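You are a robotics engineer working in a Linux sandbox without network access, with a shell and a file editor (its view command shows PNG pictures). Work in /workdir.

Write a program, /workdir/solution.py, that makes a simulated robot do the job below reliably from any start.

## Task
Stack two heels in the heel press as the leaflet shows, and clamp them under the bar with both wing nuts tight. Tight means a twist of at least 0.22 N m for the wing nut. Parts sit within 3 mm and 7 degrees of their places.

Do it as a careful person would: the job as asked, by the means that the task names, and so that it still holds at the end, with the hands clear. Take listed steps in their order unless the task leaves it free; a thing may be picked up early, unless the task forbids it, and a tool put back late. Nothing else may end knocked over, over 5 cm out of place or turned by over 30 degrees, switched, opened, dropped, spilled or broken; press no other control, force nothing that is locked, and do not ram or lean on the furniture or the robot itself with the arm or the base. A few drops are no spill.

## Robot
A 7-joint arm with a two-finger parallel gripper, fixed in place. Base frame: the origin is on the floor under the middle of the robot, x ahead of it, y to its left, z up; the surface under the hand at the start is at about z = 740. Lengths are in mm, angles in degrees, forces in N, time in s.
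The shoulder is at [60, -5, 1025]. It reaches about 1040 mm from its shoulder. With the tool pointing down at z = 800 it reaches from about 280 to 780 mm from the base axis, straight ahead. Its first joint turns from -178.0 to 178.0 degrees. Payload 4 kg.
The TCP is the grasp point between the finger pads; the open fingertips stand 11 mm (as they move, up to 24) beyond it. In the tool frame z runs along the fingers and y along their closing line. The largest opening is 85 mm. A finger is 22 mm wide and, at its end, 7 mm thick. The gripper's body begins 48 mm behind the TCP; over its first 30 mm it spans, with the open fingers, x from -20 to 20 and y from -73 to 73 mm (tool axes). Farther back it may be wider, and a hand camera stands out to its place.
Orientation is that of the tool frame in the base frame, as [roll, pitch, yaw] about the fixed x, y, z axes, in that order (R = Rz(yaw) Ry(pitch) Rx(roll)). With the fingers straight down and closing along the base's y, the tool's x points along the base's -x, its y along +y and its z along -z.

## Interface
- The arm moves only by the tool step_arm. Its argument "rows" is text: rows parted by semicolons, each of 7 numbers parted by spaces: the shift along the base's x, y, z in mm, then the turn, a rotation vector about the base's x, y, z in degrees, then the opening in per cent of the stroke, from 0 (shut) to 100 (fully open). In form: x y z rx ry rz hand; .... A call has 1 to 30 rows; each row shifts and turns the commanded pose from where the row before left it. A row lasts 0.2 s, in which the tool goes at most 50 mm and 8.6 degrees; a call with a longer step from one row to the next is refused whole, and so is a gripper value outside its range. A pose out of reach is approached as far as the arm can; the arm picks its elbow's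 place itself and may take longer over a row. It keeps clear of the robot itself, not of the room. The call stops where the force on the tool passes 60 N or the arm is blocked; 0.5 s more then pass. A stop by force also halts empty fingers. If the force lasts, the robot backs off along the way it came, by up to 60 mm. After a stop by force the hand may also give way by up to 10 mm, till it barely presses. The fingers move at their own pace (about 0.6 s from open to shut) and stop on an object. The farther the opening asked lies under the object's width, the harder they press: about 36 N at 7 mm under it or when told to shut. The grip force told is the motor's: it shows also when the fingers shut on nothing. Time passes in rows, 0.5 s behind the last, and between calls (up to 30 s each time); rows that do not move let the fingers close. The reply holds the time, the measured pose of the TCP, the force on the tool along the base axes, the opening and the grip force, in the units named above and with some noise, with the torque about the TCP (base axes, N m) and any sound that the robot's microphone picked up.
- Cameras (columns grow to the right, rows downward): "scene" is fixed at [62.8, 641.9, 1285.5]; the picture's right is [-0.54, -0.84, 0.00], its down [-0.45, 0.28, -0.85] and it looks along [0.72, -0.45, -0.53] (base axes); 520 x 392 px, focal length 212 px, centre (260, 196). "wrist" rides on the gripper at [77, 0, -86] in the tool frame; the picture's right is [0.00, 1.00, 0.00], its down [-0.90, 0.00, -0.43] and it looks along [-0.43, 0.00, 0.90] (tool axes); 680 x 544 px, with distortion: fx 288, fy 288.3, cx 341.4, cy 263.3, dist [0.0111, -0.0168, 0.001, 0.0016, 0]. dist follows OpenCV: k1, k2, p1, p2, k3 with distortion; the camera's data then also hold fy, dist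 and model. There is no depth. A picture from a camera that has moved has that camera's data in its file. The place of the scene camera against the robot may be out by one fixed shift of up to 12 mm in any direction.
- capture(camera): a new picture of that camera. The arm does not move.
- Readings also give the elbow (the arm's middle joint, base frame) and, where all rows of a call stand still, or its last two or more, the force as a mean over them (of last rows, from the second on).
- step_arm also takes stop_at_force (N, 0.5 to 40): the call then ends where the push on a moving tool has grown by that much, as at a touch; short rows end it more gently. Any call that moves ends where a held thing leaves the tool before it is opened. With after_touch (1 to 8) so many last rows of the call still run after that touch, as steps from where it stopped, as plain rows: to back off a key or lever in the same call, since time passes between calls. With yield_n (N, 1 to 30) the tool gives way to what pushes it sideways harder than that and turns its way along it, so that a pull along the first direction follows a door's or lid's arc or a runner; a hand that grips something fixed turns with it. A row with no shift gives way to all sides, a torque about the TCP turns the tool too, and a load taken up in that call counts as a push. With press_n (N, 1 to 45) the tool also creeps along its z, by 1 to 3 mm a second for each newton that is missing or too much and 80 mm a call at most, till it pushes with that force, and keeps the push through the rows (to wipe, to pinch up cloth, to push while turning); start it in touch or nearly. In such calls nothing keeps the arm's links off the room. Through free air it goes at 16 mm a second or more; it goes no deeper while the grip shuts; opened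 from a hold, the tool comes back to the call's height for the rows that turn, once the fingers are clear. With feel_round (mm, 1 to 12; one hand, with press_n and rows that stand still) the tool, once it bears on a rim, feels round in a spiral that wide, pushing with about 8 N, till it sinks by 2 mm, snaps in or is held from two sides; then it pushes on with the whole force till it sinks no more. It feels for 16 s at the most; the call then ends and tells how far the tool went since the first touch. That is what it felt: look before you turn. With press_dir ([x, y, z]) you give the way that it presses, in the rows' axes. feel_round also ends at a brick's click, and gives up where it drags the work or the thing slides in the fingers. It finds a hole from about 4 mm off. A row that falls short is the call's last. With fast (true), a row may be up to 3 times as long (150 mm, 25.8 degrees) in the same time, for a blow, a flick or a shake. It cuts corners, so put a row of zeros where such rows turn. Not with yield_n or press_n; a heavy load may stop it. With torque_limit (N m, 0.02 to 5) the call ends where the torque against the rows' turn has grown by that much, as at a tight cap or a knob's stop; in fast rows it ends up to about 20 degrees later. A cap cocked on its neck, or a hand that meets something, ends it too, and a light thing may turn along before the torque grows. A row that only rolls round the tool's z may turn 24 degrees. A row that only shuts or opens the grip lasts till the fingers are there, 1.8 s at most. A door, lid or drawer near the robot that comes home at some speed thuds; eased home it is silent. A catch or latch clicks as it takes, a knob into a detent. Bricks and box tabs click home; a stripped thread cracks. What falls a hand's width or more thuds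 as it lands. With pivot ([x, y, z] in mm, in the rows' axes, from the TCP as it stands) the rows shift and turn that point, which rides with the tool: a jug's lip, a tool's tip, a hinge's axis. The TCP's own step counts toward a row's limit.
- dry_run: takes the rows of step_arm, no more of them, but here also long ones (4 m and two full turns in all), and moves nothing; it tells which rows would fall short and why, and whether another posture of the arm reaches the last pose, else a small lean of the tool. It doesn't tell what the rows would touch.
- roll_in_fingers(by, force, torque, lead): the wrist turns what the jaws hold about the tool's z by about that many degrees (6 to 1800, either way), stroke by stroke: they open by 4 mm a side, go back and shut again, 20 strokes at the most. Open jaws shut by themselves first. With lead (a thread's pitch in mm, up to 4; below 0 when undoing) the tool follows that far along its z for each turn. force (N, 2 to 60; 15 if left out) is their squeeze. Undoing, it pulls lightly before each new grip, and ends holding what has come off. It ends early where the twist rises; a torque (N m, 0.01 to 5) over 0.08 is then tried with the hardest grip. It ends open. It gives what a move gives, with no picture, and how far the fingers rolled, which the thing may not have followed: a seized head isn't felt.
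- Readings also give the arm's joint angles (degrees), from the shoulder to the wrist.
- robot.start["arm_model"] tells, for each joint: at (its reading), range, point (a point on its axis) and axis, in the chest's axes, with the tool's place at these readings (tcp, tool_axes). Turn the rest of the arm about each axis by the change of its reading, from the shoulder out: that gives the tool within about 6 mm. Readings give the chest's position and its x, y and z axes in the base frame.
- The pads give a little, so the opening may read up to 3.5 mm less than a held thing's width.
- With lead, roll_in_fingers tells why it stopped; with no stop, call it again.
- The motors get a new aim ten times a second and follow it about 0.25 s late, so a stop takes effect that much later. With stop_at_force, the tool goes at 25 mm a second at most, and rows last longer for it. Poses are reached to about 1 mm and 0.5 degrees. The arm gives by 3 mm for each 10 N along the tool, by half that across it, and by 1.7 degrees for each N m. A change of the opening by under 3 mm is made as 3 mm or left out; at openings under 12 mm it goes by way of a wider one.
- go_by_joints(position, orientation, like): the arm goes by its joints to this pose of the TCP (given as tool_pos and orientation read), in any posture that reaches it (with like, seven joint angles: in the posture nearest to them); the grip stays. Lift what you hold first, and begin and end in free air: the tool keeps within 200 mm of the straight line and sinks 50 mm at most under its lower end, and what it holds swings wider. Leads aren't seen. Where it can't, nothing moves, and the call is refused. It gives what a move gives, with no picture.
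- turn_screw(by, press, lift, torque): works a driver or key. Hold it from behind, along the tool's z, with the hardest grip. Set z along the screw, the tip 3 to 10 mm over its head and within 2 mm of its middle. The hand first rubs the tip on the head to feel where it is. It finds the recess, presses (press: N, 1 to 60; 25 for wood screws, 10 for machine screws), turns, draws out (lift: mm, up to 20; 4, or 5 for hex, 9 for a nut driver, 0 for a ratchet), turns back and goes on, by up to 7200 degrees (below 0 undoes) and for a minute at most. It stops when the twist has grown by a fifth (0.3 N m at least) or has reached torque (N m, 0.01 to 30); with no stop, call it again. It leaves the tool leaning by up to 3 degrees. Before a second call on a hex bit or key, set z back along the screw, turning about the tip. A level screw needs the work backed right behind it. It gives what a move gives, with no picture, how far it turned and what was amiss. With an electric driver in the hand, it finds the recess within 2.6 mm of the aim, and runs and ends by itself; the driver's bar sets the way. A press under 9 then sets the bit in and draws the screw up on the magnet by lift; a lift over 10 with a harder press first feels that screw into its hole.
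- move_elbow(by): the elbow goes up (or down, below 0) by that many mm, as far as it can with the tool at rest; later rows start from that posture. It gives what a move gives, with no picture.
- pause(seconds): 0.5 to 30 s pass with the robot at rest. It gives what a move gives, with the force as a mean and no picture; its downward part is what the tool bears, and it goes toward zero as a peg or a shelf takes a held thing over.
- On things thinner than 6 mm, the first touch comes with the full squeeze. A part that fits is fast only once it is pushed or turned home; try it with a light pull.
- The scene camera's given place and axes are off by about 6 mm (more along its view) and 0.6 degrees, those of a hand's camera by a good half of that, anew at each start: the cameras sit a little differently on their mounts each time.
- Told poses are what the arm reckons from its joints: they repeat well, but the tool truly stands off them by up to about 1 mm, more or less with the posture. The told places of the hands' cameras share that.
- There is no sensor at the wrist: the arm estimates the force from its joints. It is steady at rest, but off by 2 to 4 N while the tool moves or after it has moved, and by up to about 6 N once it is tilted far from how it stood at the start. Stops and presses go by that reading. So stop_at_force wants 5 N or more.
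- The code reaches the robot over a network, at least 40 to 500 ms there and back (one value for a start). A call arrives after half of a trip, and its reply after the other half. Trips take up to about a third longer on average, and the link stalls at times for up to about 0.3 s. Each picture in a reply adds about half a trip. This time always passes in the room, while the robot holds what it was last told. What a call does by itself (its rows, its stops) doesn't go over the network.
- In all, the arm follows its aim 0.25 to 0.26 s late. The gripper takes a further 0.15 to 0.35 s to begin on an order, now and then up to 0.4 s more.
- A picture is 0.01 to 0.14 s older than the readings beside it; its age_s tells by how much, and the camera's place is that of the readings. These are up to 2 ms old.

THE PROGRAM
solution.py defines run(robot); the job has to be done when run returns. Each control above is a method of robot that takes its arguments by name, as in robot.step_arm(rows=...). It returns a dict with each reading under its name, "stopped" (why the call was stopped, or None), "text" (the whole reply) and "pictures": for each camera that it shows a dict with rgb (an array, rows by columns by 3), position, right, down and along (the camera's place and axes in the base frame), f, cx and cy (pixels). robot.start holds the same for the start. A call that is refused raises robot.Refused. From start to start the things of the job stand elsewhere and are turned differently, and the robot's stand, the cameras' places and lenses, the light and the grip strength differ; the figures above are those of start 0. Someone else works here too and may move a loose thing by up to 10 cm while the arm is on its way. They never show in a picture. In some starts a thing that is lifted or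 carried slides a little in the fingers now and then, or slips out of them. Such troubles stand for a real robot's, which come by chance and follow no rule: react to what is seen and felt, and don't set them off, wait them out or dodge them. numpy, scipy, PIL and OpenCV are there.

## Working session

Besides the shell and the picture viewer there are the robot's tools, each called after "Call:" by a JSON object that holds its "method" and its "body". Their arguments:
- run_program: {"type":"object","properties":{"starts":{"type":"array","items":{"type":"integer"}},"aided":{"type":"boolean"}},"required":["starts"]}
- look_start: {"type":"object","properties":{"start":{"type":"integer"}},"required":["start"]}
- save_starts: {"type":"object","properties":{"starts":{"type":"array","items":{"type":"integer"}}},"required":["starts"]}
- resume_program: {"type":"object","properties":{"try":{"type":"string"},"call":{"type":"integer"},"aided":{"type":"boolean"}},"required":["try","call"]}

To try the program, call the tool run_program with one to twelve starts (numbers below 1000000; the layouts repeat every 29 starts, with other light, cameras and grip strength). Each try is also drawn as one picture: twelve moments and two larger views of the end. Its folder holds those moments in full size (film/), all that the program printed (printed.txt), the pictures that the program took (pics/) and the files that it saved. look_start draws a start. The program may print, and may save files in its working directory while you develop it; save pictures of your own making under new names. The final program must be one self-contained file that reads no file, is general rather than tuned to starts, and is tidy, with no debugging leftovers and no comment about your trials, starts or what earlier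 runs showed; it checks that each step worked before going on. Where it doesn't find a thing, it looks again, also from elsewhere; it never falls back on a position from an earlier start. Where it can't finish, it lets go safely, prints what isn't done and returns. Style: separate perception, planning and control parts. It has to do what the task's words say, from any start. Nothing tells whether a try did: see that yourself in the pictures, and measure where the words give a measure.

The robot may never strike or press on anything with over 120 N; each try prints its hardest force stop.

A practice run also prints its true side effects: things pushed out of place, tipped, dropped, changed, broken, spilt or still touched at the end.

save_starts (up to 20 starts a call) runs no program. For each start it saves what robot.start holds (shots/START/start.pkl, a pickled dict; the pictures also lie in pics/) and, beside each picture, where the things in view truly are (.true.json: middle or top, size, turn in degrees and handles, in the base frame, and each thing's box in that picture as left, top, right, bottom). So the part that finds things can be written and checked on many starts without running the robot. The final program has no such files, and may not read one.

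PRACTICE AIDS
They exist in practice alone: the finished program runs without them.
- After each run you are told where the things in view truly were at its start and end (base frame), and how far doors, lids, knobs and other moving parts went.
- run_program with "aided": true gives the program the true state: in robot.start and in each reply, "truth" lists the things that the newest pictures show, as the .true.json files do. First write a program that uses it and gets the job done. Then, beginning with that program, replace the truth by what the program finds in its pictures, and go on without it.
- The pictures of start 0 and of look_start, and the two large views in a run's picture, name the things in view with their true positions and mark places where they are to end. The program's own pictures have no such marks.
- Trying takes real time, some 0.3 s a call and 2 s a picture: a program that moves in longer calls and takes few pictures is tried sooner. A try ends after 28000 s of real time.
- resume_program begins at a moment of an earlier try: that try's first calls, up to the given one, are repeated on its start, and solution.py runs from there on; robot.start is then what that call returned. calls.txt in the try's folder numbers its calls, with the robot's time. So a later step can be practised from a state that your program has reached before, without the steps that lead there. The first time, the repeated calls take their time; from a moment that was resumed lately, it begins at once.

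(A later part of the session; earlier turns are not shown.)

```bash
cd /workdir; cat src/p0*.py; cat src/p3*.py
```

```text
"""Stack two heels in the heel press, lay the bar on them and tighten both wing nuts.

The file has five parts: models, perception, planning, control and the job itself.
Lengths are in mm, angles in degrees; poses are 4 x 4 matrices in the base frame.
"""
import functools
import itertools
from dataclasses import dataclass, replace

import cv2
import numpy as np
from scipy.optimize import least_squares
from scipy.spatial import cKDTree
from scipy.spatial.transform import Rotation


# ======================================================================================
# Models: poses, the hand, the press and the parts
# ======================================================================================

class Trouble(Exception):
    """A step did not work; the message says what was seen or felt."""


def shift(x=0.0, y=0.0, z=0.0):
    pose = np.eye(4)
    pose[:3, 3] = x, y, z
    return pose


def turn(x=0.0, y=0.0, z=0.0):
    """The pose of a rotation vector."""
    pose = np.eye(4)
    pose[:3, :3] = cv2.Rodrigues(np.radians([x, y, z], dtype=float))[0]
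    return pose


def nudge(six):
    """The pose of three shifts and a rotation vector."""
    return shift(*six[:3]) @ turn(*six[3:])


def inverse(pose):
    return np.linalg.inv(pose)


def apply(pose, points):
    return np.asarray(points, float) @ pose[:3, :3].T + pose[:3, 3]


def difference(start, goal):
    """Shift and rotation vector, along the base axes, that lead from one pose to another."""
    rotation = Rotation.from_matrix(goal[:3, :3] @ start[:3, :3].T)
    return np.r_[goal[:3, 3] - start[:3, 3], rotation.as_rotvec(degrees=True)]


def stepped(pose, row):
    """A pose after a shift and a turn along the base axes; the reverse of difference."""
    return shift(*(pose[:3, 3] + row[:3])) @ turn(*row[3:]) @ shift(*-pose[:3, 3]) @ pose


def distance(a, b):
    return float(np.linalg.norm(a[:3, 3] - b[:3, 3]))


def mismatch(points, others):
    """How far each point lies from the nearest of some others."""
    return cKDTree(others).query(points)[0]


def wrap(angle):
    return (angle + 180.0) % 360.0 - 180.0


def yaw_of(pose):
    """The direction of a pose's x axis, judged by its y axis, which stays level under a tilt."""
    return float(np.degrees(np.arctan2(-pose[0, 1], pose[1, 1])))


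def slant_of(pose):
    """The angle between a pose's z axis and the vertical."""
    return float(np.degrees(np.arccos(np.clip(pose[2, 2], -1, 1))))


def level(x, y, z, yaw):
    return shift(x, y, z) @ turn(z=yaw)


def raised(pose, height):
    return shift(z=height) @ pose


def at_height(pose, z):
    return raised(pose, z - pose[2, 3])


def backed(tool, by):
    """A tool pose drawn back from a grip: upward, as far as that goes without moving toward either finger."""
    up = (0, 0, 1) - tool[2, 1] * tool[:3, 1]
    return shift(*(by * up / np.linalg.norm(up))) @ tool


DOWN = turn(x=180)


def tool_pose(point, heading, tilt=0.0):
    """Fingers down, the camera on the side of heading; a tilt swings the fingers to that side."""
    return level(*point, heading) @ turn(y=-tilt) @ DOWN


BENCH_Z = 740.0
SHOULDER = np.array([60.0, 0.0, 1025.0])
STROKE = 85.0


def fingertip_z(opening):
    """How far the fingertips stand beyond the TCP; they swing forward as they shut."""
    return np.sqrt(57.15 ** 2 - (opening / 2 - 4.9) ** 2) - 32.5


@functools.lru_cache(maxsize=None)
def hand_boxes(opening):
    """Boxes (lower and upper corners, tool frame) that enclose the hand; fingers first."""
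    y, tip = opening / 2, fingertip_z(opening)
    finger = [((-11, y, tip - 38), (11, y + 7, tip)),
              ((-9, y + 7, tip - 38), (9, y + 12, tip - 7)),
              ((-14, y + 1, tip - 57), (14, y + 18, tip - 37)),
              ((-14, y + 18, tip - 62), (14, y + 31, tip - 44)),
              ((-20, 0.4 * y + 4, tip - 80), (20, 0.5 * y + 52, tip - 57)),
              ((-20, 30, -92), (20, 71, tip - 80))]
    mirrored = [((lo[0], -hi[1], lo[2]), (hi[0], -lo[1], hi[2])) for lo, hi in finger]
    body = [((-20, -42, -100), (20, 42, -48)),
            ((-42, -42, -330), (42, 42, -100)),
            ((-53, -19, -120), (-20, 19, -82)),
            ((38, -46, -172), (86, 46, -138)),
            ((38, -22, -122), (103, 22, -82))]
    return np.array(finger + mirrored + body, float)


def circle(centre, radius, count):
    """Points on a level circle, and their outward normals."""
    angle = (np.arange(count) + 0.5) * 2 * np.pi / count
    normals = np.c_[np.cos(angle), np.sin(angle), np.zeros(count)]
    return np.add(centre, radius * normals), normals


def along_polygon(corners, spacing):
    """Evenly spaced points on an anticlockwise level polygon, and their outward normals."""
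    corners = np.asarray(corners, float)
    sides = np.roll(corners, -1, 0) - corners
    lengths = np.linalg.norm(sides, axis=1)
    ends = np.cumsum(lengths)
    count = int(ends[-1] / spacing)
    run = (np.arange(count) + 0.5) * ends[-1] / count
    side = np.searchsorted(ends, run)
    ahead = sides[side] / lengths[side, None]
    points = corners[side] + ahead * (run - ends[side] + lengths[side])[:, None]
    return np.c_[points, np.zeros(count)], np.c_[ahead[:, 1], -ahead[:, 0], np.zeros(count)]


def rectangle(half_x, half_y):
    return np.array([(half_x, -half_y), (half_x, half_y), (-half_x, half_y), (-half_x, -half_y)], float)


def heel_outline(width, margin=0.0):
    """A heel's outline about the middle of its two pin holes; x points to its round back."""
    radius, corner = width / 2 + margin, width / 2 - 1.5 + margin
    angle = np.radians(np.linspace(-90, 90, 37))
    back = np.c_[width / 2 - 19 + radius * np.cos(angle), radius * np.sin(angle)]
    across = np.linspace(1, -1, 13)
    return np.r_[back, np.c_[-18 - margin - 2 * across ** 2, corner * across]]


# The press, about the middle of its plate's top; x points away from its lettering.
PLATE = rectangle(54, 134)
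PLATE_HEIGHT = 16.0
SCREWS = [(x, y, 0.5) for x in (-43, 43) for y in (-124, 124)]
HEEL_PLACES = (46.0, -46.0)
PIN_HOLES = (10.0, -10.0)
PIN_HEIGHT = 40.7
STUD_X, STUD_PLACES, STUD_HEIGHT = 3.0, (108.0, -108.0), 63.3
LEAD = 1.25
CAUGHT_DEPTH = 3.0  # How far a nut sits down its stud once the thread has caught.

# The leaflet is a tent card: half its width, its profile from the foot of its face backwards, and that face.
LEAFLET_HALF = 210.0
LEAFLET_PROFILE = ((0.0, 153.0, 196.0), (0.0, 265.0, 0.0))
LEAFLET_FACE = turn(y=-60)
# Its dark drawing of the press from above, and the light bar in that: their middle on the face, and half their sizes.
DRAWING_MIDDLE, DRAWING, DRAWN_BAR = (51.0, -100.0), (34.0, 84.0), (8.5, 77.0)

# Picture channels. A model edge names the one that falls from its inside to its outside;
# the last two stand for a step either way in brightness or in warmth.
BRIGHT, WARM, DARK, GOLDEN, ANY_LIGHT, ANY_WARMTH = range(6)


@dataclass
class Edges:
    """Points on a thing's edges; seen from the camera, the inside lies left of each tangent."""
    points: np.ndarray
    tangents: np.ndarray
    channels: np.ndarray
    weights: np.ndarray

    @staticmethod
    def flat(points, normals, channels, weight=1.0):
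        ones = np.ones(len(points))
        return Edges(points, np.cross((0, 0, 1), normals), (channels * ones).astype(int), weight * ones)

    @staticmethod
    def join(*groups):
        return Edges(*(np.concatenate(columns) for columns in zip(*(vars(group).values() for group in groups))))

    def only(self, chosen):
        return Edges(*(column[chosen] for column in vars(self).values()))


def press_edges(eye):
    """The screws and both sides of the printed heel outlines.

    From afar, blur widens the lines and wipes out the screws' sockets, so their heads stand in for those.
    """
    span = np.linalg.norm(eye)
    radius, channel, weight = (1.9, DARK, 2.0) if span < 360 else (5.1, BRIGHT, 1.0)
    groups = [Edges.flat(*circle(screw, radius, 12), channel, weight) for screw in SCREWS]
    for y in HEEL_PLACES:
        points, normals = along_polygon(heel_outline(58, 1.9) + (0, y), 5.0)
        groups.append(Edges.flat(points + max(0.9, span / 240) * normals, normals, BRIGHT, 0.3))
        groups.append(Edges.flat(points - max(0.9, span / 240) * normals, normals, DARK, 0.3))
    return Edges.join(*groups)


def leaflet_edges(_eye):
    """The sides and the drawing of the leaflet's face, about the middle of its foot."""
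    points, normals = along_polygon(rectangle(100, LEAFLET_HALF) + (100, 0), 12.0)
    edges = Edges.join(Edges.flat(points, normals, BRIGHT, 0.4).only(normals[:, 1] != 0),
                       Edges.flat(*along_polygon(rectangle(*DRAWING) + DRAWING_MIDDLE, 8.0), DARK))
    return Edges(apply(LEAFLET_FACE, edges.points), apply(LEAFLET_FACE, edges.tangents), edges.channels, edges.weights)


@dataclass
class Pinch:
    """A place on a part for the pads: the middle between them, the turn of their line from y, and their gap.

    With doubt, it holds less surely; only some pinches leave the fingers room in the press.
    A roll of a quarter turn lays their line along the part's z. In a rough pinch the gap may end up smaller.
    """
    point: tuple
    yaw: float
    width: float
    doubt: float = 0.0
    fits_press: bool = False
    tilts: tuple = (0, 15, -15, 25, -25, 35, 45)
    roll: float = 0.0
    rough: bool = False

    @property
    def jaws(self):
        return level(*self.point, self.yaw) @ turn(x=self.roll)


class Slab:
    """A flat part; its frame lies in its underside.

    Its hull is points on its rims, and its shell adds some on its top. Its body and corners are a few points
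    inside it and on its edges, for a quick comparison with a picture. Over its core it can be pressed on.
    """
    CHAMFER = 0.3

    def __init__(self, name, colour, outline, thickness, holes, hole_radius, pinches):
        self.name, self.colour, self.outline, self.thickness = name, colour, outline, thickness
        self.holes, self.hole_radius, self.pinches = holes, hole_radius, pinches
        long = colour == "metal"
        self.middle = self.core = np.r_[(outline.min(0) + outline.max(0)) / 2, thickness / 2]
        self.rests, self.flip = [np.eye(4)], shift(z=thickness) @ turn(x=180)
        self.rim, self.normals = along_polygon(outline, 5.0 if long else 2.5)
        top = self.rim + (0, 0, thickness)
        self.hull = np.r_[self.rim, top]
        self.shell = np.concatenate([self.hull] + [(top - inset * self.normals)[::2] for inset in (7, 14)])
        rim, normals = along_polygon(outline, 18.0 if long else 7.0)
        self.corners = Edges.join(*(Edges.flat(rim + (0, 0, z), normals, ANY_LIGHT) for z in (0, thickness)))
        self.body = np.concatenate([rim - inset * normals + (0, 0, z)
                                    for inset, z in ((2, 1), (2, thickness - 1), (11, thickness / 2))])
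        offsets = [(0, 0, 0), *([(0, 30, 0), (0, -30, 0)] if long else circle((0, 0, 0), 13, 6)[0])]
        self.fallen_pinches = pinches + [
            Pinch(tuple(self.middle + offset), 0, thickness, 1 + np.linalg.norm(offset) / 6, roll=roll)
            for roll in (90, -90) for offset in offsets]

    def faces(self):
        """Point sets whose pictures make up the part's patch of colour."""
        return [np.c_[self.outline, np.full(len(self.outline), self.thickness)]]

    def edges(self, eye):
        top = self.rim + (0, 0, self.thickness)
        wall = ((eye - top) * self.normals).sum(1) * self.thickness / max(eye[2], 30.0)
        if self.colour == "black":
            rim = Edges.flat(np.where(wall[:, None] > 0, self.rim, top), self.normals, DARK, np.where(wall > 0, 0.6, 1))
        elif self.colour == "metal":
            rim = Edges.flat(top - self.CHAMFER * self.normals, self.normals, ANY_LIGHT)
        else:
            rim = Edges.flat(top, self.normals, np.where(wall > 1, BRIGHT, WARM), np.where(abs(wall) < 1, 0.5, 1))
        return Edges.join(rim, *(Edges.flat(*circle((0, y, self.thickness), self.hole_radius, 16), DARK, 2.0)
                                 for y in self.holes))

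    def edges_askew(self, eye):
        """Edges for any attitude and background: of the face toward the eye, and the far rim where the wall shows."""
        near = self.thickness * (eye[2] > self.thickness / 2)
        wall = ((eye - self.rim) * self.normals).sum(1) > 0.12 * abs(eye[2])
        outer = ANY_LIGHT if self.colour in ("black", "metal") else ANY_WARMTH
        holes = self.holes if abs(eye[2]) > 0.5 * np.linalg.norm(eye) else ()
        return Edges.join(
            Edges.flat(self.rim + (0, 0, near), self.normals, np.where(wall, ANY_LIGHT, outer), np.where(wall, 0.3, 1)),
            Edges.flat(self.rim + (0, 0, self.thickness - near), self.normals, outer).only(wall),
            *(Edges.flat(*circle((0, y, near), self.hole_radius, 16), ANY_LIGHT, 1.5) for y in holes))


class WingNut:
    """Its frame lies in its foot, with z along the thread and y along the wings."""
    name, colour = "wing nut", "brass"
    RADIUS, LENGTH, SPAN, TIP_Z = 8.5, 12.0, 42.0, 15.5
    WING = [(7.0, 3.0), (11.3, 3.3), (21.0, 13.0), (20.5, 18.8), (18.9, 21.2), (15.8, 21.9), (12.0, 21.0), (7.0, 12.2)]
    middle, core = np.array([0, 0, 11.0]), np.array([0, 0, 5.0])
    LYING, UPRIGHT = shift(z=RADIUS) @ turn(y=90), np.eye(4)
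    ON_WINGS, INVERTED = shift(z=13.9) @ turn(y=125), shift(z=22) @ turn(y=180)
    rests = [LYING, LYING @ turn(z=19), LYING @ turn(z=-19), ON_WINGS, UPRIGHT, INVERTED]
    pinches = [Pinch((0, 0, TIP_Z), 0, SPAN, 0, True), Pinch((0, 0, TIP_Z), 180, SPAN, 0, True)]
    lying_pinches = [Pinch((0, 0, z), yaw, 42.0, 2, tilts=(0,)) for z in (10, 21) for yaw in (0, 180)]
    lying_pinches += [Pinch((0, 0, 9), 0, 23.0, 4, tilts=(0, 12, 24, 32, -12, -24), roll=roll, rough=True)
                      for roll in (90, -90)]
    fallen_pinches = pinches + lying_pinches[-2:] + [Pinch((0, 0, 7), yaw, 17.0, 1) for yaw in (90, -90)]
    fallen_pinches += [Pinch((0, y, 15), yaw, 3.2, 8) for y in (20, -20) for yaw in (90, -90)]

    def __init__(self):
        hub = np.concatenate([circle((0, 0, z), self.RADIUS, 24)[0] for z in (0, self.LENGTH)])
        wing = np.array([(x, y, z) for x in (-1.6, 1.6) for y, z in self.WING])
        self.pieces = [hub, wing, wing * (1, -1, 1)]
        self.hull = self.shell = np.concatenate(self.pieces)
        self.body = np.concatenate([0.82 * each + 0.18 * each.mean(0) for each in (hub[::2], *self.pieces[1:])])
        self.edges_askew = self.edges

    def faces(self):
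        return [piece[cv2.convexHull(piece[:, axes].astype(np.float32), returnPoints=False).ravel()]
                for piece in self.pieces for axes in ([0, 1], [1, 2], [0, 2])]

    def silhouette(self, eye):
        facing = np.linalg.inv(Rotation.align_vectors([eye - self.middle], [(0, 0, 1)])[0].as_matrix())

        def flatten(points):
            local = (points - eye) @ facing.T
            return (local[:, :2] * 100 / -local[:, 2:]).astype(np.float32)

        rings = [piece[cv2.convexHull(flatten(piece), returnPoints=False).ravel()] for piece in self.pieces]
        points, tangents = [], []
        for ring in rings:
            others = [flatten(other) for other in rings if other is not ring]
            for a, b in zip(ring, np.roll(ring, -1, 0)):
                length = np.linalg.norm(np.diff(flatten(np.array([a, b])), axis=0)) * np.linalg.norm(eye) / 100
                count = int(length / 1.5 + 0.6)
                along = a + np.outer((np.arange(count) + 0.5) / max(count, 1), b - a)
                for point, flat in zip(along, flatten(along).tolist()):
                    if all(cv2.pointPolygonTest(other, flat, True) < -0.3 for other in others):
                        points.append(point)
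                        tangents.append((b - a) / np.linalg.norm(b - a))
        return Edges(np.array(points), np.array(tangents), np.full(len(points), GOLDEN), np.ones(len(points)))

    def edges(self, eye):
        """The silhouette, and the rim and the bore of that end of the hub which faces the eye."""
        centre = np.array([0, 0, self.LENGTH * (eye[2] > 0)])
        toward = (eye - centre) / np.linalg.norm(eye - centre)
        rim, normals = circle(centre, self.RADIUS, 36)
        inner = (normals @ toward > 0.25) & (np.abs(rim[:, 0]) > 3) & (abs(toward[2]) > 0.15)
        bore = Edges.flat(*circle(centre, 4.0, 16), ANY_LIGHT).only(slice(16 * (abs(toward[2]) > 0.6)))
        return Edges.join(self.silhouette(eye), Edges.flat(rim, normals, ANY_LIGHT).only(inner), bore)


def heel_layer(name, colour, width, thickness, holes):
    """Between the press's studs the fingers have room only at a heel's breast and back, not at its sides."""
    radius, z = width / 2, thickness - 2.5
    pinches = [Pinch((radius - 19.5, 0, z), yaw, width + 1, 0, True) for yaw in (90, -90)]
    pinches += [Pinch((radius - 23, 0, z), yaw, width) for yaw in (0, 180)]
    for side in (1, -1):
        corner = np.array([-radius - 1, side * (radius - 1.5)])
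        length = np.linalg.norm(corner)
        middle = (radius - 19, 0) + corner * (length - radius) / (2 * length)
        across = np.degrees(np.arctan2(corner[1], corner[0]))
        pinches += [Pinch((*middle, z), across + yaw, length + radius, 3, rough=True) for yaw in (90, -90)]
    return Slab(name, colour, heel_outline(width), thickness, holes, 2.5, pinches)


LIFTS = [heel_layer(f"{size} heel lift", colour, width, 9.0, PIN_HOLES)
         for size, colour, width in (("largest", "brown", 58), ("large", "tan", 54),
                                     ("medium", "brown", 50), ("small", "tan", 46))]
TIP = heel_layer("rubber heel tip", "black", 44, 8.0, ())
BAR = Slab("press bar", "metal", rectangle(14, 124), 12.0, STUD_PLACES, 4.8,
           [Pinch((0, side * y, 8), side * 90, 28, abs(y - 13) / 6, y > 0)
            for y in (13, 28, -5, -25) for side in (1, -1)])
NUT = WingNut()
LAYERS = LIFTS + [TIP]
KINDS = LAYERS + [BAR, NUT]

# The leaflet's steps: each part, and whether it goes on the left (0) or the right (1) of the press.
STEPS = [(kind, side) for kind in KINDS for side in ((0,) if kind is BAR else (0, 1))]


@dataclass(eq=False)
class Part:
    kind: object
    pose: np.ndarray
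    askew: bool = False  # It does not rest on the bench in a plain way.
    flipped: bool = False  # A heel's layer whose top faces away from its z axis.
    tracked: bool = False  # It has been known all along, so it cannot have turned over.

    @property
    def middle(self):
        return apply(self.pose, self.kind.middle)

    @property
    def lying(self):
        return self.kind is NUT and slant_of(self.pose) > 45

    @property
    def wrong_way_up(self):
        return self.lying or self.flipped

    def lean(self, pose):
        """By how much the part would be off the right way up in a pose; either face does until the top is known."""
        slant = slant_of(pose)
        return 180 - slant if self.flipped or (slant > 90 and self.kind not in (NUT, TIP)) else slant


# ======================================================================================
# Control
# ======================================================================================

class Arm:
    """Moves the tool through poses, works the fingers and takes pictures."""

    def __init__(self, robot):
        self.robot = robot
        self.mount = np.eye(4)
        self._read(robot.start)
        self.tool_from_camera = inverse(told_camera(robot.start["pictures"]["wrist"])) @ self.pose
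        self.asked = min(self.opening, STROKE)
        self._lose_aim()

    def _read(self, reply):
        self.reply = reply
        self.pose = shift(*reply["tool_pos"])
        self.pose[:3, :3] = Rotation.from_euler("xyz", reply["orientation"], degrees=True).as_matrix()
        self.opening = float(reply["gripper_width"])
        self.joints = np.array(reply["joint angles"], float)

    def _call(self, control, **arguments):
        try:
            self._read(control(**arguments))
        except self.robot.Refused as refusal:
            self._lose_aim()
            raise Trouble(f"the robot refused a move ({refusal})") from refusal

    def _lose_aim(self):
        """The commanded pose is not told; after a stop it is estimated anew from where the tool rests."""
        self.aim, self.landings = self.pose.copy(), 1

    def _send(self, poses, **options):
        """One call of step_arm; returns why it stopped, or None. The robot takes shifts in tenths of a mm."""
        rows = []
        for pose in poses:
            row = difference(self.aim, pose)
            row = np.r_[row[:3].round(1), row[3:].round(2)]
            self.aim = stepped(self.aim, row)
            rows.append(" ".join(f"{value:.2f}" for value in (*row, np.clip(100 * self.asked / STROKE, 0, 100))))
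        self._call(self.robot.step_arm, rows=";".join(rows), **options)
        if self.reply["stopped"]:
            self._lose_aim()
        return self.reply["stopped"]

    def travel(self, poses):
        """Go through poses in free air and come to rest."""
        poses = poses + poses[-1:] * 2
        for first in range(0, len(poses), 30):
            stopped = self._send(poses[first:first + 30])
            error = difference(self.aim, self.pose)
            if stopped or np.linalg.norm(error[:3]) > 6 or np.linalg.norm(error[3:]) > 3:
                self._lose_aim()
                raise Trouble(f"the arm did not get through ({stopped or 'it fell short'})")
        self.landings += 1
        self.aim = stepped(self.aim, error / min(self.landings, 12))

    def move(self, goal, stride=35.0):
        self.travel(between(self.aim, goal, stride))

    def feel(self, goal, force, stride=2.5):
        """Go slowly straight to a pose, ending early at a touch; returns how far short the tool stayed."""
        poses = between(self.aim, goal, stride)
        for first in range(0, len(poses), 30):
            if self._send(poses[first:first + 30], stop_at_force=force):
                break
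        return self.pose[2, 3] - goal[2, 3]

    def work_fingers(self, opening):
        if abs(opening - self.asked) > 0.5:
            self.asked = opening
            self._send([self.aim])

    def settle(self):
        """Stand still till the fingers have come to rest."""
        self._send([self.aim] * 4)

    def twist(self, poses, torque):
        """Turn through up to 30 poses, until the torque has grown by an amount; returns whether it did."""
        stopped = self._send(poses, torque_limit=torque)
        if stopped and "torque" not in stopped:
            raise Trouble(f"the wrist did not get round ({stopped})")
        return bool(stopped)

    def lean(self, by):
        """Shift the commanded pose up or down while the tool is held fast, so that it pulls or pushes."""
        self._send([raised(self.aim, by)] * 3)

    def raise_elbow(self):
        self._call(self.robot.move_elbow, by=400)
        self._lose_aim()

    @property
    def holds_something(self):
        return self.opening > self.asked + 3.5

    @property
    def wrist_flipped(self):
        return self.joints[5] < 0 and slant_of(self.pose) > 160

    def swing_to(self, goal):
        """Go by joints, high above the bench, into the posture with the elbow up; failing that, go straight."""
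        angles = Rotation.from_matrix(goal[:3, :3]).as_euler("xyz", degrees=True)
        try:
            self._call(self.robot.go_by_joints, position=goal[:3, 3].tolist(), orientation=angles.tolist(),
                       like=[float(q) for q in posture(goal)])
            self._lose_aim()
        except Trouble:
            self.move(goal)

    def look(self):
        picture = self.robot.capture(camera="wrist")["pictures"]["wrist"]
        return View(picture, told_camera(picture) @ self.tool_from_camera, self.opening, self.mount)
```

```bash
cd /workdir; cat src/p2*.py
```

```text
# ======================================================================================
# Planning
# ======================================================================================

UPPER_ARM, FOREARM, WRIST_TO_TCP = 420.8, 314.4, 309.5
ROAMING_Z = 1080.0
HOPELESS = 30.0  # The doubt of a grip that cannot do what it is meant for.


def arm_demands(tool):
    """What a tool pose asks of the arm with its elbow up: stretch, joints 1, 2 and 4, the wrist's bend and twist."""
    wrist = apply(tool, (0, 0, -WRIST_TO_TCP)) - SHOULDER
    span = np.linalg.norm(wrist)
    q1 = np.degrees(np.arctan2(wrist[1], wrist[0]))
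    q4 = np.arccos(np.clip((span ** 2 - UPPER_ARM ** 2 - FOREARM ** 2) / (2 * UPPER_ARM * FOREARM), -1, 1))
    q2 = np.degrees(np.arccos(wrist[2] / span) - np.arcsin(np.clip(FOREARM * np.sin(q4) / span, -1, 1)))
    forearm = (turn(z=q1) @ turn(y=q2 + np.degrees(q4)))[:3, 2]
    bend = np.degrees(np.arccos(np.clip(forearm @ tool[:3, 2], -1, 1)))
    return span, q1, q2, np.degrees(q4), bend, wrap(yaw_of(tool @ DOWN) - q1)


def twist_of(tool):
    return arm_demands(tool)[5]


def reachable(tool, slack=0.0):
    span, *_, bend, twist = arm_demands(tool)
    return 295 - slack < span < UPPER_ARM + FOREARM - 14 + slack and bend < 102 + slack and abs(twist) < 150 + slack


def strain(tool):
    """How far a pose is from the arm's easiest: about 1 for a quarter turn of the wrist."""
    span, *_, bend, twist = arm_demands(tool)
    return (twist / 90) ** 2 + (max(0, bend - 60) / 30) ** 2 + (max(0, span - 680) / 40) ** 2


def posture(tool):
    """Joint angles, with the elbow up, for a pose in which the fingers point about downward."""
    _, q1, q2, q4, bend, twist = arm_demands(tool)
    return [q1, q2, 0.0, q4, 0.0, bend, twist]


def between(start, goal, stride=35.0, swing=7.5, laps=0):
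    """Poses along a straight line, the last being the goal; laps adds whole turns about the vertical."""
    yaw = wrap(yaw_of(goal) - yaw_of(start)) + 360 * laps
    lean = difference(start, turn(z=-yaw) @ goal)[3:]
    count = max(1, int(np.ceil(max(distance(start, goal) / stride, (abs(yaw) + np.linalg.norm(lean)) / swing))))
    poses = []
    for share in np.arange(1, count + 1) / count:
        pose = turn(z=share * yaw) @ turn(*(share * lean)) @ start
        pose[:3, 3] = (1 - share) * start[:3, 3] + share * goal[:3, 3]
        poses.append(pose)
    return poses


def azimuth(point):
    return float(np.degrees(np.arctan2(point[1] - SHOULDER[1], point[0] - SHOULDER[0])))


def overlook(point, heading=None, height=ROAMING_Z):
    """A high pose in reach from which the camera looks down on a place on the bench."""
    outward = azimuth(point)
    heading = outward if heading is None else heading
    for back in range(0, 900, 15):
        pose = level(point[0], point[1], 0, outward) @ shift(x=-back)
        pose = tool_pose(apply(level(*pose[:3, 3], heading), (-70, 0, height)), heading, 18)
        if reachable(pose):
            return pose
    return tool_pose(apply(level(*SHOULDER[:2], 0, outward), (450, 0, ROAMING_Z)), outward, 18)


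def press_points():
    posts = [((STUD_X, y, 0), 4.0, STUD_HEIGHT) for y in STUD_PLACES]
    posts += [((0, y + hole, 0), 2.0, PIN_HEIGHT) for y in HEEL_PLACES for hole in PIN_HOLES]
    grid = np.meshgrid(*(np.linspace(-half, half, int(half // 3)) for half in PLATE[1]), 0)
    top = np.stack(grid, -1).reshape(-1, 3)
    walls = [along_polygon(PLATE, 6.0)[0] - (0, 0, z) for z in np.linspace(0, PLATE_HEIGHT, 4)]
    return np.concatenate([top, *walls] + [circle(foot, radius, 6)[0] + (0, 0, z) for foot, radius, height in posts
                                           for z in np.linspace(0, height, 12)])


def leaflet_points():
    """Points on the leaflet's two slopes, and on its open sides, into which the hand is not to reach either."""
    along = np.linspace(0, 2, 43)
    depths, heights = (np.interp(along, (0, 1, 2), values) for values in LEAFLET_PROFILE)
    slopes = [np.c_[depths, across + 0 * along, heights] for across in np.linspace(-LEAFLET_HALF, LEAFLET_HALF, 29)]
    sides = [(depth, across, z) for depth, height in zip(depths[::2], heights[::2])
             for z in np.arange(0, height, 15) for across in (-LEAFLET_HALF, LEAFLET_HALF)]
    return np.concatenate([*slopes, sides])


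class Scene:
    """What is known of the bench: the press, the leaflet, the parts, and points that the bench is known to bear."""

    def __init__(self, press, leaflet):
        self.press, self.leaflet = press, leaflet
        self.floor = press[2, 3] - PLATE_HEIGHT
        self.loose, self.placed, self.failures = [], [], []
        self.footing = apply(press, np.c_[PLATE, np.zeros(4)])[:, :2]
        self.fixed = [(apply(press, press_points()), 0.0)]
        if leaflet is not None:
            self.fixed.append((apply(leaflet, leaflet_points()), 8.0))

    def add(self, part):
        self.loose.append(part)
        self.footing = np.r_[self.footing, [part.middle[:2]]]

    @property
    def known(self):
        return self.loose + self.placed

    @property
    def travel_z(self):
        """The height at which the TCP passes over the studs, and over a nut that is on one."""
        return self.press[2, 3] + STUD_HEIGHT + 45 + 13 * any(part.kind is NUT for part in self.placed)

    def is_done(self, kind, side):
        return any(part.kind is kind and distance(part.pose, self.place_of(kind, side)) < 40 for part in self.placed)

    @property
    def due(self):
        """The part that goes into the press next, as it is to lie there."""
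        kind, side = next(step for step in STEPS if not self.is_done(*step))
        return Part(kind, self.place_of(kind, side))

    def missing(self):
        """The kinds of which not all parts are accounted for."""
        known = [part.kind for part in self.known]
        return [kind for kind in KINDS if known.count(kind) < sum(step[0] is kind for step in STEPS)]

    def in_sight(self, eye, point, on_bench):
        """Whether a point is on the job's stretch of the bench and not behind the leaflet.

        For a point on the bench itself, neither the press nor what is in it may be in the way.
        """
        x, y, _ = apply(inverse(self.press), point)
        ray = point + np.linspace(0, 1, 80)[:, None] * (eye - point)
        hidden = (np.abs(apply(inverse(self.press), ray)) < (*PLATE[1], 30)).all(1)
        hidden |= mismatch(ray, [self.press[:3, 3]] + [part.middle for part in self.placed]) < 22
        hidden &= on_bench
        if self.leaflet is not None:
            depth, across, z = apply(inverse(self.leaflet), ray).T
            hidden |= (abs(across) < LEAFLET_HALF) & (z < np.interp(depth, *LEAFLET_PROFILE, -10, -10))
        return abs(y) < 570 and abs(x) < 380 and not hidden.any()

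    def inland(self, point):
        """How far a point lies inside the stretch that the bench is known to bear."""
        return cv2.pointPolygonTest(cv2.convexHull(np.float32(self.footing)), np.float32(point[:2]).tolist(), True)

    def lies_free(self, part):
        """Whether a part is so far from other things that it cannot be leaning on them."""
        points = self.obstacles([part])
        return mismatch(apply(part.pose, part.kind.hull)[:, :2], points[points[:, 2] < self.floor + 25, :2]).min() > 3.5

    def fences(self):
        """Other people's things may stand to the left and right of the job's; the hand keeps out of there."""
        across = apply(inverse(self.press), np.c_[self.footing, np.zeros(len(self.footing))])[:, 1]
        grid = np.meshgrid(np.arange(-300, 301, 15), (min(across.min(), -400) - 100, max(across.max(), 400) + 100),
                           np.arange(0, 181, 15))
        return apply(self.press, np.stack(grid, -1).reshape(-1, 3))

    def obstacles(self, without=()):
        """Points on things, each with the room to leave around it."""
        groups = self.fixed + [(self.fences(), 8.0)]
        groups += [(apply(part.pose, part.kind.shell), 0.0) for part in self.known if part not in without]
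        return np.concatenate([np.c_[points, np.full(len(points), room)] for points, room in groups])

    def place_of(self, kind, side):
        """Where a part is to end, on the left (0) or the right (1) of the press."""
        if kind is NUT:
            return self.press @ shift(STUD_X, STUD_PLACES[side], STUD_HEIGHT)
        height = sum(layer.thickness for layer in LAYERS[:KINDS.index(kind)])
        return self.press @ (shift(STUD_X, 0, height) if kind is BAR else shift(0, HEEL_PLACES[side], height))


def clearance(tool, opening, obstacles, floor):
    """The least gap between the hand and things, less the room due; only the fingers' ends may come close."""
    boxes = hand_boxes(round(opening))
    room = np.where(boxes[:, 1, 2] > fingertip_z(round(opening)) - 10, 0.0, 4.0)
    drop = np.minimum(boxes[:, 0] * tool[2, :3], boxes[:, 1] * tool[2, :3]).sum(1)
    heights = tool[2, 3] + drop - floor
    least = (heights - room)[(room > 0) | (heights < -1)].min()
    local = apply(inverse(tool), obstacles[:, :3])
    near = (np.abs(local[:, 0] - 25) < 115) & (np.abs(local[:, 1]) < 130) & (local[:, 2] < 60)
    if near.any():
        gaps = np.maximum(boxes[:, 0] - local[near, None], local[near, None] - boxes[:, 1]).clip(0)
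        least = min(least, (np.linalg.norm(gaps, axis=2) - room - obstacles[near, 3:]).min())
    return least


@dataclass
class Grip:
    """The tool's pose for taking a part, how doubtful that grip is, and the opening to come down with.

    The rest is the attitude in which the part can be set down on the bench again; the way is for a drag.
    """
    part: Part
    pinch: Pinch
    tilt: float
    tool: np.ndarray
    doubt: float
    rest: np.ndarray
    opening: float = STROKE
    way: tuple = (0, 0, 0)

    @property
    def held(self):
        return inverse(self.tool) @ self.part.pose

    @property
    def manner(self):
        return self.part.kind, self.pinch, self.tilt


def grip_on(part, pinch, tilt, floor):
    """The grip whose pads cover a pinch, with their lowest corner just off the floor.

    At a lying nut the corner goes right down, close under the wing tips; other pinches of it lie midway across the
    pads. Where one wing lies on the floor, only nearly upright fingers catch its tip.
    """
    point = apply(part.pose, pinch.point)
    height = point[2] - floor - (-0.5 if part.lying else 6.0 if part.kind is NUT else 0.9)
    sine, cosine = np.sin(np.radians(abs(tilt))), np.cos(np.radians(tilt))
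    if not part.lying:
        inset = max(5.0, 11 - abs(tilt) / 5)
    else:
        inset = height / (sine + cosine) if pinch.fits_press else height / max(2 * sine, height / 11)
    depth = (height - inset * sine) / cosine
    tool = tool_pose(point, yaw_of(part.pose @ pinch.jaws), tilt)
    tool = tool @ shift(np.sign(tilt) * (11 - inset), 0, depth - fingertip_z(pinch.width))
    rest = inverse(level(*part.pose[:2, 3], floor, yaw_of(part.pose))) @ part.pose if part.lying else np.eye(4)
    misses = part.lying and abs(part.pose[2, 1]) > 0.2 and abs(tilt) > 12 and not pinch.rough
    return Grip(part, pinch, tilt, tool, pinch.doubt + abs(tilt) / 7 + HOPELESS * misses, rest)


def room_at(scene, obstacles, tool, width):
    """The widest useful opening with which the hand can come down to a pose, and the gap left; or None."""
    if not (reachable(tool) and reachable(at_height(tool, scene.travel_z))):
        return None
    best = None
    for play in (7.0, 4.5, 2.5):
        wide = min(width + 2 * play, STROKE)
        gap = min(clearance(backed(tool, up), opening, obstacles, scene.floor)
                  for up, opening in ((0, wide), (0, width), (12, wide), (40, wide)))
        if gap > 1.2 and (best is None or min(gap, play) > best[1]):
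            best = wide, min(gap, play)
        if gap > play:
            break
    return best


# The ways in which the hand can lean when it sets a part down.
ATTITUDES = np.array([turn(x=roll) @ tool_pose((0, 0, 0), 0, tilt)
                      for roll in (0, 40, -40) for tilt in range(-54, 63, 2)])


def righted(grip):
    """A grip with the rest that brings its part nearest to the right way up, as far as the hand can lean.

    A part that is let go with some lean drops the rest of the way; if the lean is too great, the doubt is too.
    """
    part, poses = grip.part, ATTITUDES @ grip.held
    leans = np.array([part.lean(pose) for pose in poses])
    for index in np.argsort(leans + 25 * np.abs(ATTITUDES[:, 2, 1]) + 3 * ATTITUDES[:, 2, 2]):
        height = -apply(poses[index], part.kind.hull)[:, 2].min()
        tool = raised(ATTITUDES[index], height)
        if min(clearance(tool, grip.pinch.width + play, np.zeros((0, 4)), 0) for play in (0, 14)) > 5:
            share = leans[index] / (39 if part.kind is NUT else 62 if part.kind is BAR else 77)
            doubt = grip.doubt + 10 * share ** 2 + HOPELESS * (share > 1)
            return replace(grip, rest=raised(poses[index], height), doubt=doubt)
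    return replace(grip, doubt=np.inf)


def onward_grips(scene, part):
    """Grips with which a part can go straight to the press; if it is the wrong way up, those that can right it."""
    if not part.wrong_way_up:
        return [grip_on(part, pinch, tilt, scene.floor) for pinch in part.kind.pinches if pinch.fits_press
                for tilt in ((0,) if part.kind is NUT else (0, 10))]
    tilts = (-30, -20, -10, 0, 20, 28, 35, 45, 55) if part.lying else (52, 58)
    grips = [righted(grip_on(part, pinch, tilt, scene.floor)) for pinch in part.kind.pinches[:4] for tilt in tilts]
    return [grip for grip in grips if grip.doubt < HOPELESS]


def deepest_grips(scene, part, pinches):
    """Grips on a part in any attitude: for each pinch that is not too steep, each tilt and each offset, the deepest.

    The fingers can also take a nut's wings level, if they reach down to the lower one.
    """
    own = np.c_[apply(part.pose, part.kind.hull), np.zeros(len(part.kind.hull))]
    obstacles = scene.obstacles([part])
    obstacles = obstacles[np.linalg.norm(obstacles[:, :3] - part.middle, axis=1) < 330]
    rest = shift(*-part.pose[:2, 3], -own[:, 2].min()) @ part.pose
    for pinch, tilt, aside in itertools.product(pinches, (0, 15, -15, 30, -30, 45), (0, 4, -4, 8, -8)):
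        jaws = part.pose @ pinch.jaws
        slope = np.degrees(np.arcsin(jaws[2, 1]))
        ways = [(slope, depth) for depth in (9, 7, 5, 3.8, 2) if abs(slope) < 45]
        if part.kind is NUT and 1 < abs(slope) < 25:
            ways.append((0, 7))
        for roll, depth in ways:
            tool = level(*jaws[:3, 3], yaw_of(jaws)) @ turn(x=roll) @ tool_pose((0, 0, 0), 0, tilt)
            tool = tool @ shift(aside, 0, depth - fingertip_z(pinch.width))
            if (clearance(tool, pinch.width + 5, obstacles, scene.floor) > 1.2
                    and clearance(tool, pinch.width + 12, own, 0) > 1.2):
                doubt = pinch.doubt + (abs(tilt) + abs(slope)) / 10 + max(0, 5 - depth) + abs(aside) / 3
                yield Grip(part, pinch, tilt, tool, doubt, rest)
                break


def askew_grips(scene, part):
    """Grips with which a fallen part can be put on the bench."""
    return [righted(grip) for grip in deepest_grips(scene, part, part.kind.fallen_pinches)]


def rough_grips(scene, part):
    """Level grips across a whole part, in any direction; it turns in the fingers as they shut."""
    pinches = []
    for line in circle((0, 0, 0), 1, 24)[1] @ part.pose[:3, :3]:
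        along = (part.kind.hull - part.kind.middle) @ line
        point = part.kind.middle + line * (along.max() + along.min()) / 2
        yaw, roll = np.degrees([np.arctan2(-line[0], line[1]), np.arcsin(line[2])])
        pinches.append(Pinch(tuple(point), yaw, np.ptp(along), np.ptp(along) / 8, roll=roll, rough=True))
    return list(deepest_grips(scene, part, [pinch for pinch in pinches if pinch.width < STROKE - 12]))


def ways_out(scene, part):
    """Straight ways along which a part meets nothing and gets more room, each with its gain; the best first.

    If there are ways that surely end where it can be gripped, only a few of those are given.
    """
    obstacles, hull = scene.obstacles([part]), apply(part.pose, part.kind.hull)
    beside = (obstacles[:, 2] > hull[:, 2].min() + 2) & (obstacles[:, 2] < hull[:, 2].max() + 10)
    tree, lengths, ways = cKDTree(obstacles[beside, :2]), np.arange(0, 81, 5), []
    for direction in circle((0, 0, 0), 1, 24)[1]:
        gaps = np.array([tree.query(hull[:, :2] + length * direction[:2])[0].min() for length in lengths])
        inland = np.array([scene.inland(part.middle + length * direction) for length in lengths])
        free = np.cumprod((gaps > np.minimum(gaps[0] + lengths / 10, 6) - 1.5) & (inland > -30))
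        gains = np.minimum(gaps, 70) - gaps[0] + 0.6 * np.minimum(inland, 0) - lengths / 10
        ways += [(gains[index], lengths[index] * direction) for index in (4, 7, 11, 16) if free[index]]
    ways.sort(key=lambda way: -way[0])

    def handy(way):
        return not part.askew and all(
            best_grip(scene, shifting_grips(scene, replace(part, pose=shift(*(share * way[1])) @ part.pose)), [part])
            for share in (0.75, 1))

    return list(itertools.islice(filter(handy, ways), 4)) or [way for way in ways if way[0] > 4]


def dragging_grips(scene, part):
    """Poses in which the shut fingertips press on a part's top, to draw it out to where it has more room."""
    obstacles, ways, grips = scene.obstacles([part]), ways_out(scene, part), []
    points, (x, y, _) = apply(part.pose, part.kind.shell), apply(part.pose, part.kind.core)
    point = x, y, points[np.linalg.norm(points[:, :2] - (x, y), axis=1) < 16, 2].max()
    for heading, tilt in itertools.product(range(0, 360, 15), (0, 15, -15, 30, 45)):
        tool = tool_pose(point, azimuth(point) + heading, tilt) @ shift(11 * np.sign(tilt), 0, -fingertip_z(0))
        for gain, way in ways if room_at(scene, obstacles, tool, 0) else ():
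            if all(room_at(scene, obstacles, shift(*(share * way)) @ tool, 0) for share in (0.3, 0.6, 1)):
                doubt = abs(tilt) / 3 - gain / 5
                grips.append(Grip(part, Pinch((0, 0, 0), 0, 0), tilt, tool, doubt, part.pose, way=way))
                break
    return grips


def shifting_grips(scene, part):
    """All grips with which a part can be moved to another place on the bench."""
    pinches = part.kind.pinches + (NUT.lying_pinches if part.lying else [])
    return [grip_on(part, pinch, tilt, scene.floor) for pinch in pinches for tilt in pinch.tilts]


def best_grip(scene, grips, without=()):
    """Of some grips on one part, the surest one that has room and has not failed twice; or None."""
    best, best_score = None, -np.inf
    obstacles = scene.obstacles([*(grip.part for grip in grips), *without])
    for grip in grips:
        room, failures = room_at(scene, obstacles, grip.tool, grip.pinch.width), scene.failures.count(grip.manner)
        if room is not None and failures < 2 and reachable(hover_for(scene, grip.tool)):
            score = room[1] - grip.doubt - strain(grip.tool) - 3 * failures
            if score > best_score:
                best, best_score, grip.opening = grip, score, room[0]
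    return best


def free_spots(scene, part):
    """Points on the bench among the job's things, the roomiest and handiest first, with the room around each."""
    x, y = (grid.ravel() for grid in np.meshgrid(np.arange(-260, 161, 20), np.arange(-440, 441, 20)))
    spots = apply(at_height(scene.press, scene.floor), np.c_[x, y, 0 * x])
    inside = np.array([scene.inland(spot) for spot in spots])
    room = cKDTree(scene.obstacles([part])[:, :2]).query(spots[:, :2])[0]
    reach = np.linalg.norm(spots[:, :2] - SHOULDER[:2], axis=1)
    usable = (inside > 0) & (room > 40) & (reach > 360) & (reach < 690)
    score = np.minimum(room, 80) + np.minimum(inside, 40) - abs(reach - 520) / 8
    score -= np.linalg.norm(spots - part.middle, axis=1) / 25
    return spots[usable][np.argsort(-score[usable])]


def onward_effort(scene, part, pose):
    """How hard it would be to take a part on toward the press after it is let go in a pose; infinite without room."""
    there = Part(part.kind, pose)
    if part.kind is not NUT:
        flat = resting(part.kind, np.eye(4), there.middle, yaw_of(pose), scene.floor)
        there = Part(part.kind, flat, flipped=part.lean(pose) > 90)
    plain = [grip for grip in onward_grips(scene, there) if there.wrong_way_up or grip.tilt == 0]
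    grip = best_grip(scene, plain, [part])
    return strain(grip.tool) + grip.doubt if grip and grip.opening > grip.pinch.width + 8 else np.inf


def plan_set_down(scene, part, held, width, rest, avoid=()):
    """Where to set a held part down, resting in a given way; if that can be foreseen, so that it can go on from there.

    Returns the part's pose and the opening for letting go, or None.
    """
    obstacles = scene.obstacles([part])
    tree = cKDTree(obstacles[:, :2])
    spots = [spot for spot in free_spots(scene, part)[:150]
             if all(np.linalg.norm(spot[:2] - point[:2]) > 110 for point in avoid)]
    topples = part.askew and Part(part.kind, rest).lying
    for choosy, spot in itertools.product((False,) if topples else (True, False), spots):
        options = []
        for yaw in azimuth(spot) + np.arange(0, 360, 30):
            pose = resting(part.kind, rest, spot, yaw, scene.floor)
            tool = pose @ inverse(held)
            if reachable(tool) and tree.query(apply(pose, part.kind.hull)[:, :2])[0].min() > 15:
                room = room_at(scene, obstacles, raised(tool, 2), width)
                if room and room[1] > 4:
                    options.append((strain(tool) + (onward_effort(scene, part, pose) if choosy else 0), pose, room[0]))
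        effort, *plan = min(options, key=lambda option: option[0], default=(np.inf,))
        if effort < np.inf:
            return plan
    return None


def viewpoints(scene, point):
    """Up to four poses from which the camera sees a place closely and from different sides."""
    frame, obstacles = level(point[0], point[1], scene.travel_z + 60, azimuth(point)), scene.obstacles()
    pairs = ((-40, 95, 18), (-180, -70, 18), (50, -80, 0), (-40, -160, 0), (-250, -110, 30), (130, -60, -10))
    poses = [frame @ tool_pose((x, side * y, 0), 0, tilt) for x, y, tilt in pairs for side in (1, -1)]
    return [pose for pose in poses if reachable(pose) and clearance(pose, STROKE, obstacles, scene.floor) > 5][:4]


def hover_for(scene, tool):
    """A pose at travel height from which the camera has a clear view of what a grip aims at."""
    return at_height(tool @ shift(z=-110), scene.travel_z)


def plan_route(scene, start, goal, opening, load=None):
    """Poses that lead at travel height, or else higher, to above a goal, clear of things and within the joints' ranges.

    The load holds points of what is carried, in the tool frame.
    """
    obstacles = scene.obstacles()
    obstacles = obstacles[obstacles[:, 2] > scene.floor + 30]
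    tree = cKDTree(obstacles[:, :3])

    def passable(poses):
        if not all(reachable(pose, slack=10) for pose in poses):
            return False
        return all(clearance(pose, opening, obstacles, scene.floor) > 0
                   and (load is None or tree.query(apply(pose, load))[0].min() > 6)
                   for a, b in zip(poses, poses[1:]) for pose in between(a, b, 12))

    def eased(pose, inward, upright):
        point = pose[:3, 3] - apply(turn(z=azimuth(pose[:3, 3])), (inward, 0, 0))
        return tool_pose(point, yaw_of(pose @ DOWN)) if upright else shift(*(point - pose[:3, 3])) @ pose

    # Turning while tilted would flip the wrist, so the hand straightens up for the way.
    tilted = min(slant_of(start), slant_of(goal)) < 163 and np.linalg.norm(difference(start, goal)[3:]) > 20
    inwards = (0, 60, 130, 200, 270, 340)
    ways = sorted(itertools.product(inwards, inwards, (1,) if tilted else (0, 1)), key=sum)
    for extra, (ins, outs, upright), bulge, laps in itertools.product((0, 50), ways, (False, True), (0, 1, -1)):
        first, last = (at_height(pose, max(pose[2, 3], scene.travel_z + extra)) for pose in (start, goal))
        a, b = eased(first, ins, upright), eased(last, outs, upright)
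        middle = between(a, b, laps=laps)
        if bulge:
            middle = [on_arc(pose, a, b, (index + 1) / len(middle)) for index, pose in enumerate(middle)]
        poses = between(first, a) + middle + between(b, last)
        if passable(poses):
            return between(start, first) + poses
    return None


def on_arc(pose, start, goal, share):
    """A pose of a straight way, pushed out so that its distance from the shoulder changes evenly."""
    radii = [np.linalg.norm(each[:2, 3] - SHOULDER[:2]) for each in (pose, start, goal)]
    outward = (1 - share) * radii[1] + share * radii[2] - radii[0]
    return shift(*apply(turn(z=azimuth(pose[:3, 3])), (outward, 0, 0))) @ pose


def screwed(pose, nut, angle):
    """A pose after it has followed a nut down its thread by an angle."""
    return shift(*nut[:2, 3], -LEAD * angle / 360) @ turn(z=-angle) @ shift(*-nut[:2, 3]) @ pose


def hub_grip(nut):
    """The tool's pose for turning a nut: the pads take its hub, and their edges drive the wings.

    Of the two such poses, it is the one that leaves the wrist more travel for screwing down.
    """
    point = apply(nut, (0, 0, NUT.LENGTH / 2 + fingertip_z(2 * NUT.RADIUS)))
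    return max((tool_pose(point, yaw_of(nut) + yaw) for yaw in (90, -90)), key=lambda pose: wrap(twist_of(pose) + 45))


def moving_grips(scene, part):
    return (askew_grips if part.askew else shifting_grips)(scene, part)


def in_the_way(scene, part):
    """The loose parts that leave no room for the grip which a part would otherwise offer."""
    others = [other for other in scene.loose if other is not part]
    grip = best_grip(scene, moving_grips(scene, part), others)
    return [other for other in others if grip is not None and not room_at(
        scene, scene.obstacles([part] + [each for each in others if each is not other]), grip.tool, grip.pinch.width)]


def next_grip(scene, kind):
    """The grip that brings the job on, and the family that it is of.

    What has fallen is put on the bench first. A part that cannot go to the press as it lies is moved to a handier
    place. If there is no room for that either, what is in the way is moved; or else the part is dragged out, or
    gripped roughly. Rubber clings to the bench, so it is dragged only as the last resort.
    """
    if all(part.kind is not kind for part in scene.loose):
        raise Trouble(f"no {kind.name} was found")
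    fallen = sorted((part for part in scene.loose if part.askew), key=lambda part: -part.middle[2])
    parts = fallen or sorted((part for part in scene.loose if part.kind is kind), key=lambda part: part.wrong_way_up)
    resorts = (rough_grips, dragging_grips) if kind is TIP else (dragging_grips, rough_grips)
    choices = itertools.chain(((part, onward_grips) for part in parts if not part.askew),
                              ((part, moving_grips) for part in parts),
                              ((other, moving_grips) for part in parts for other in in_the_way(scene, part)),
                              ((part, family) for family in resorts for part in parts))
    for part, family in choices:
        grip = best_grip(scene, family(scene, part))
        if grip is not None:
            return grip, family
    raise Trouble(f"the fingers have no room at the {kind.name}")
```

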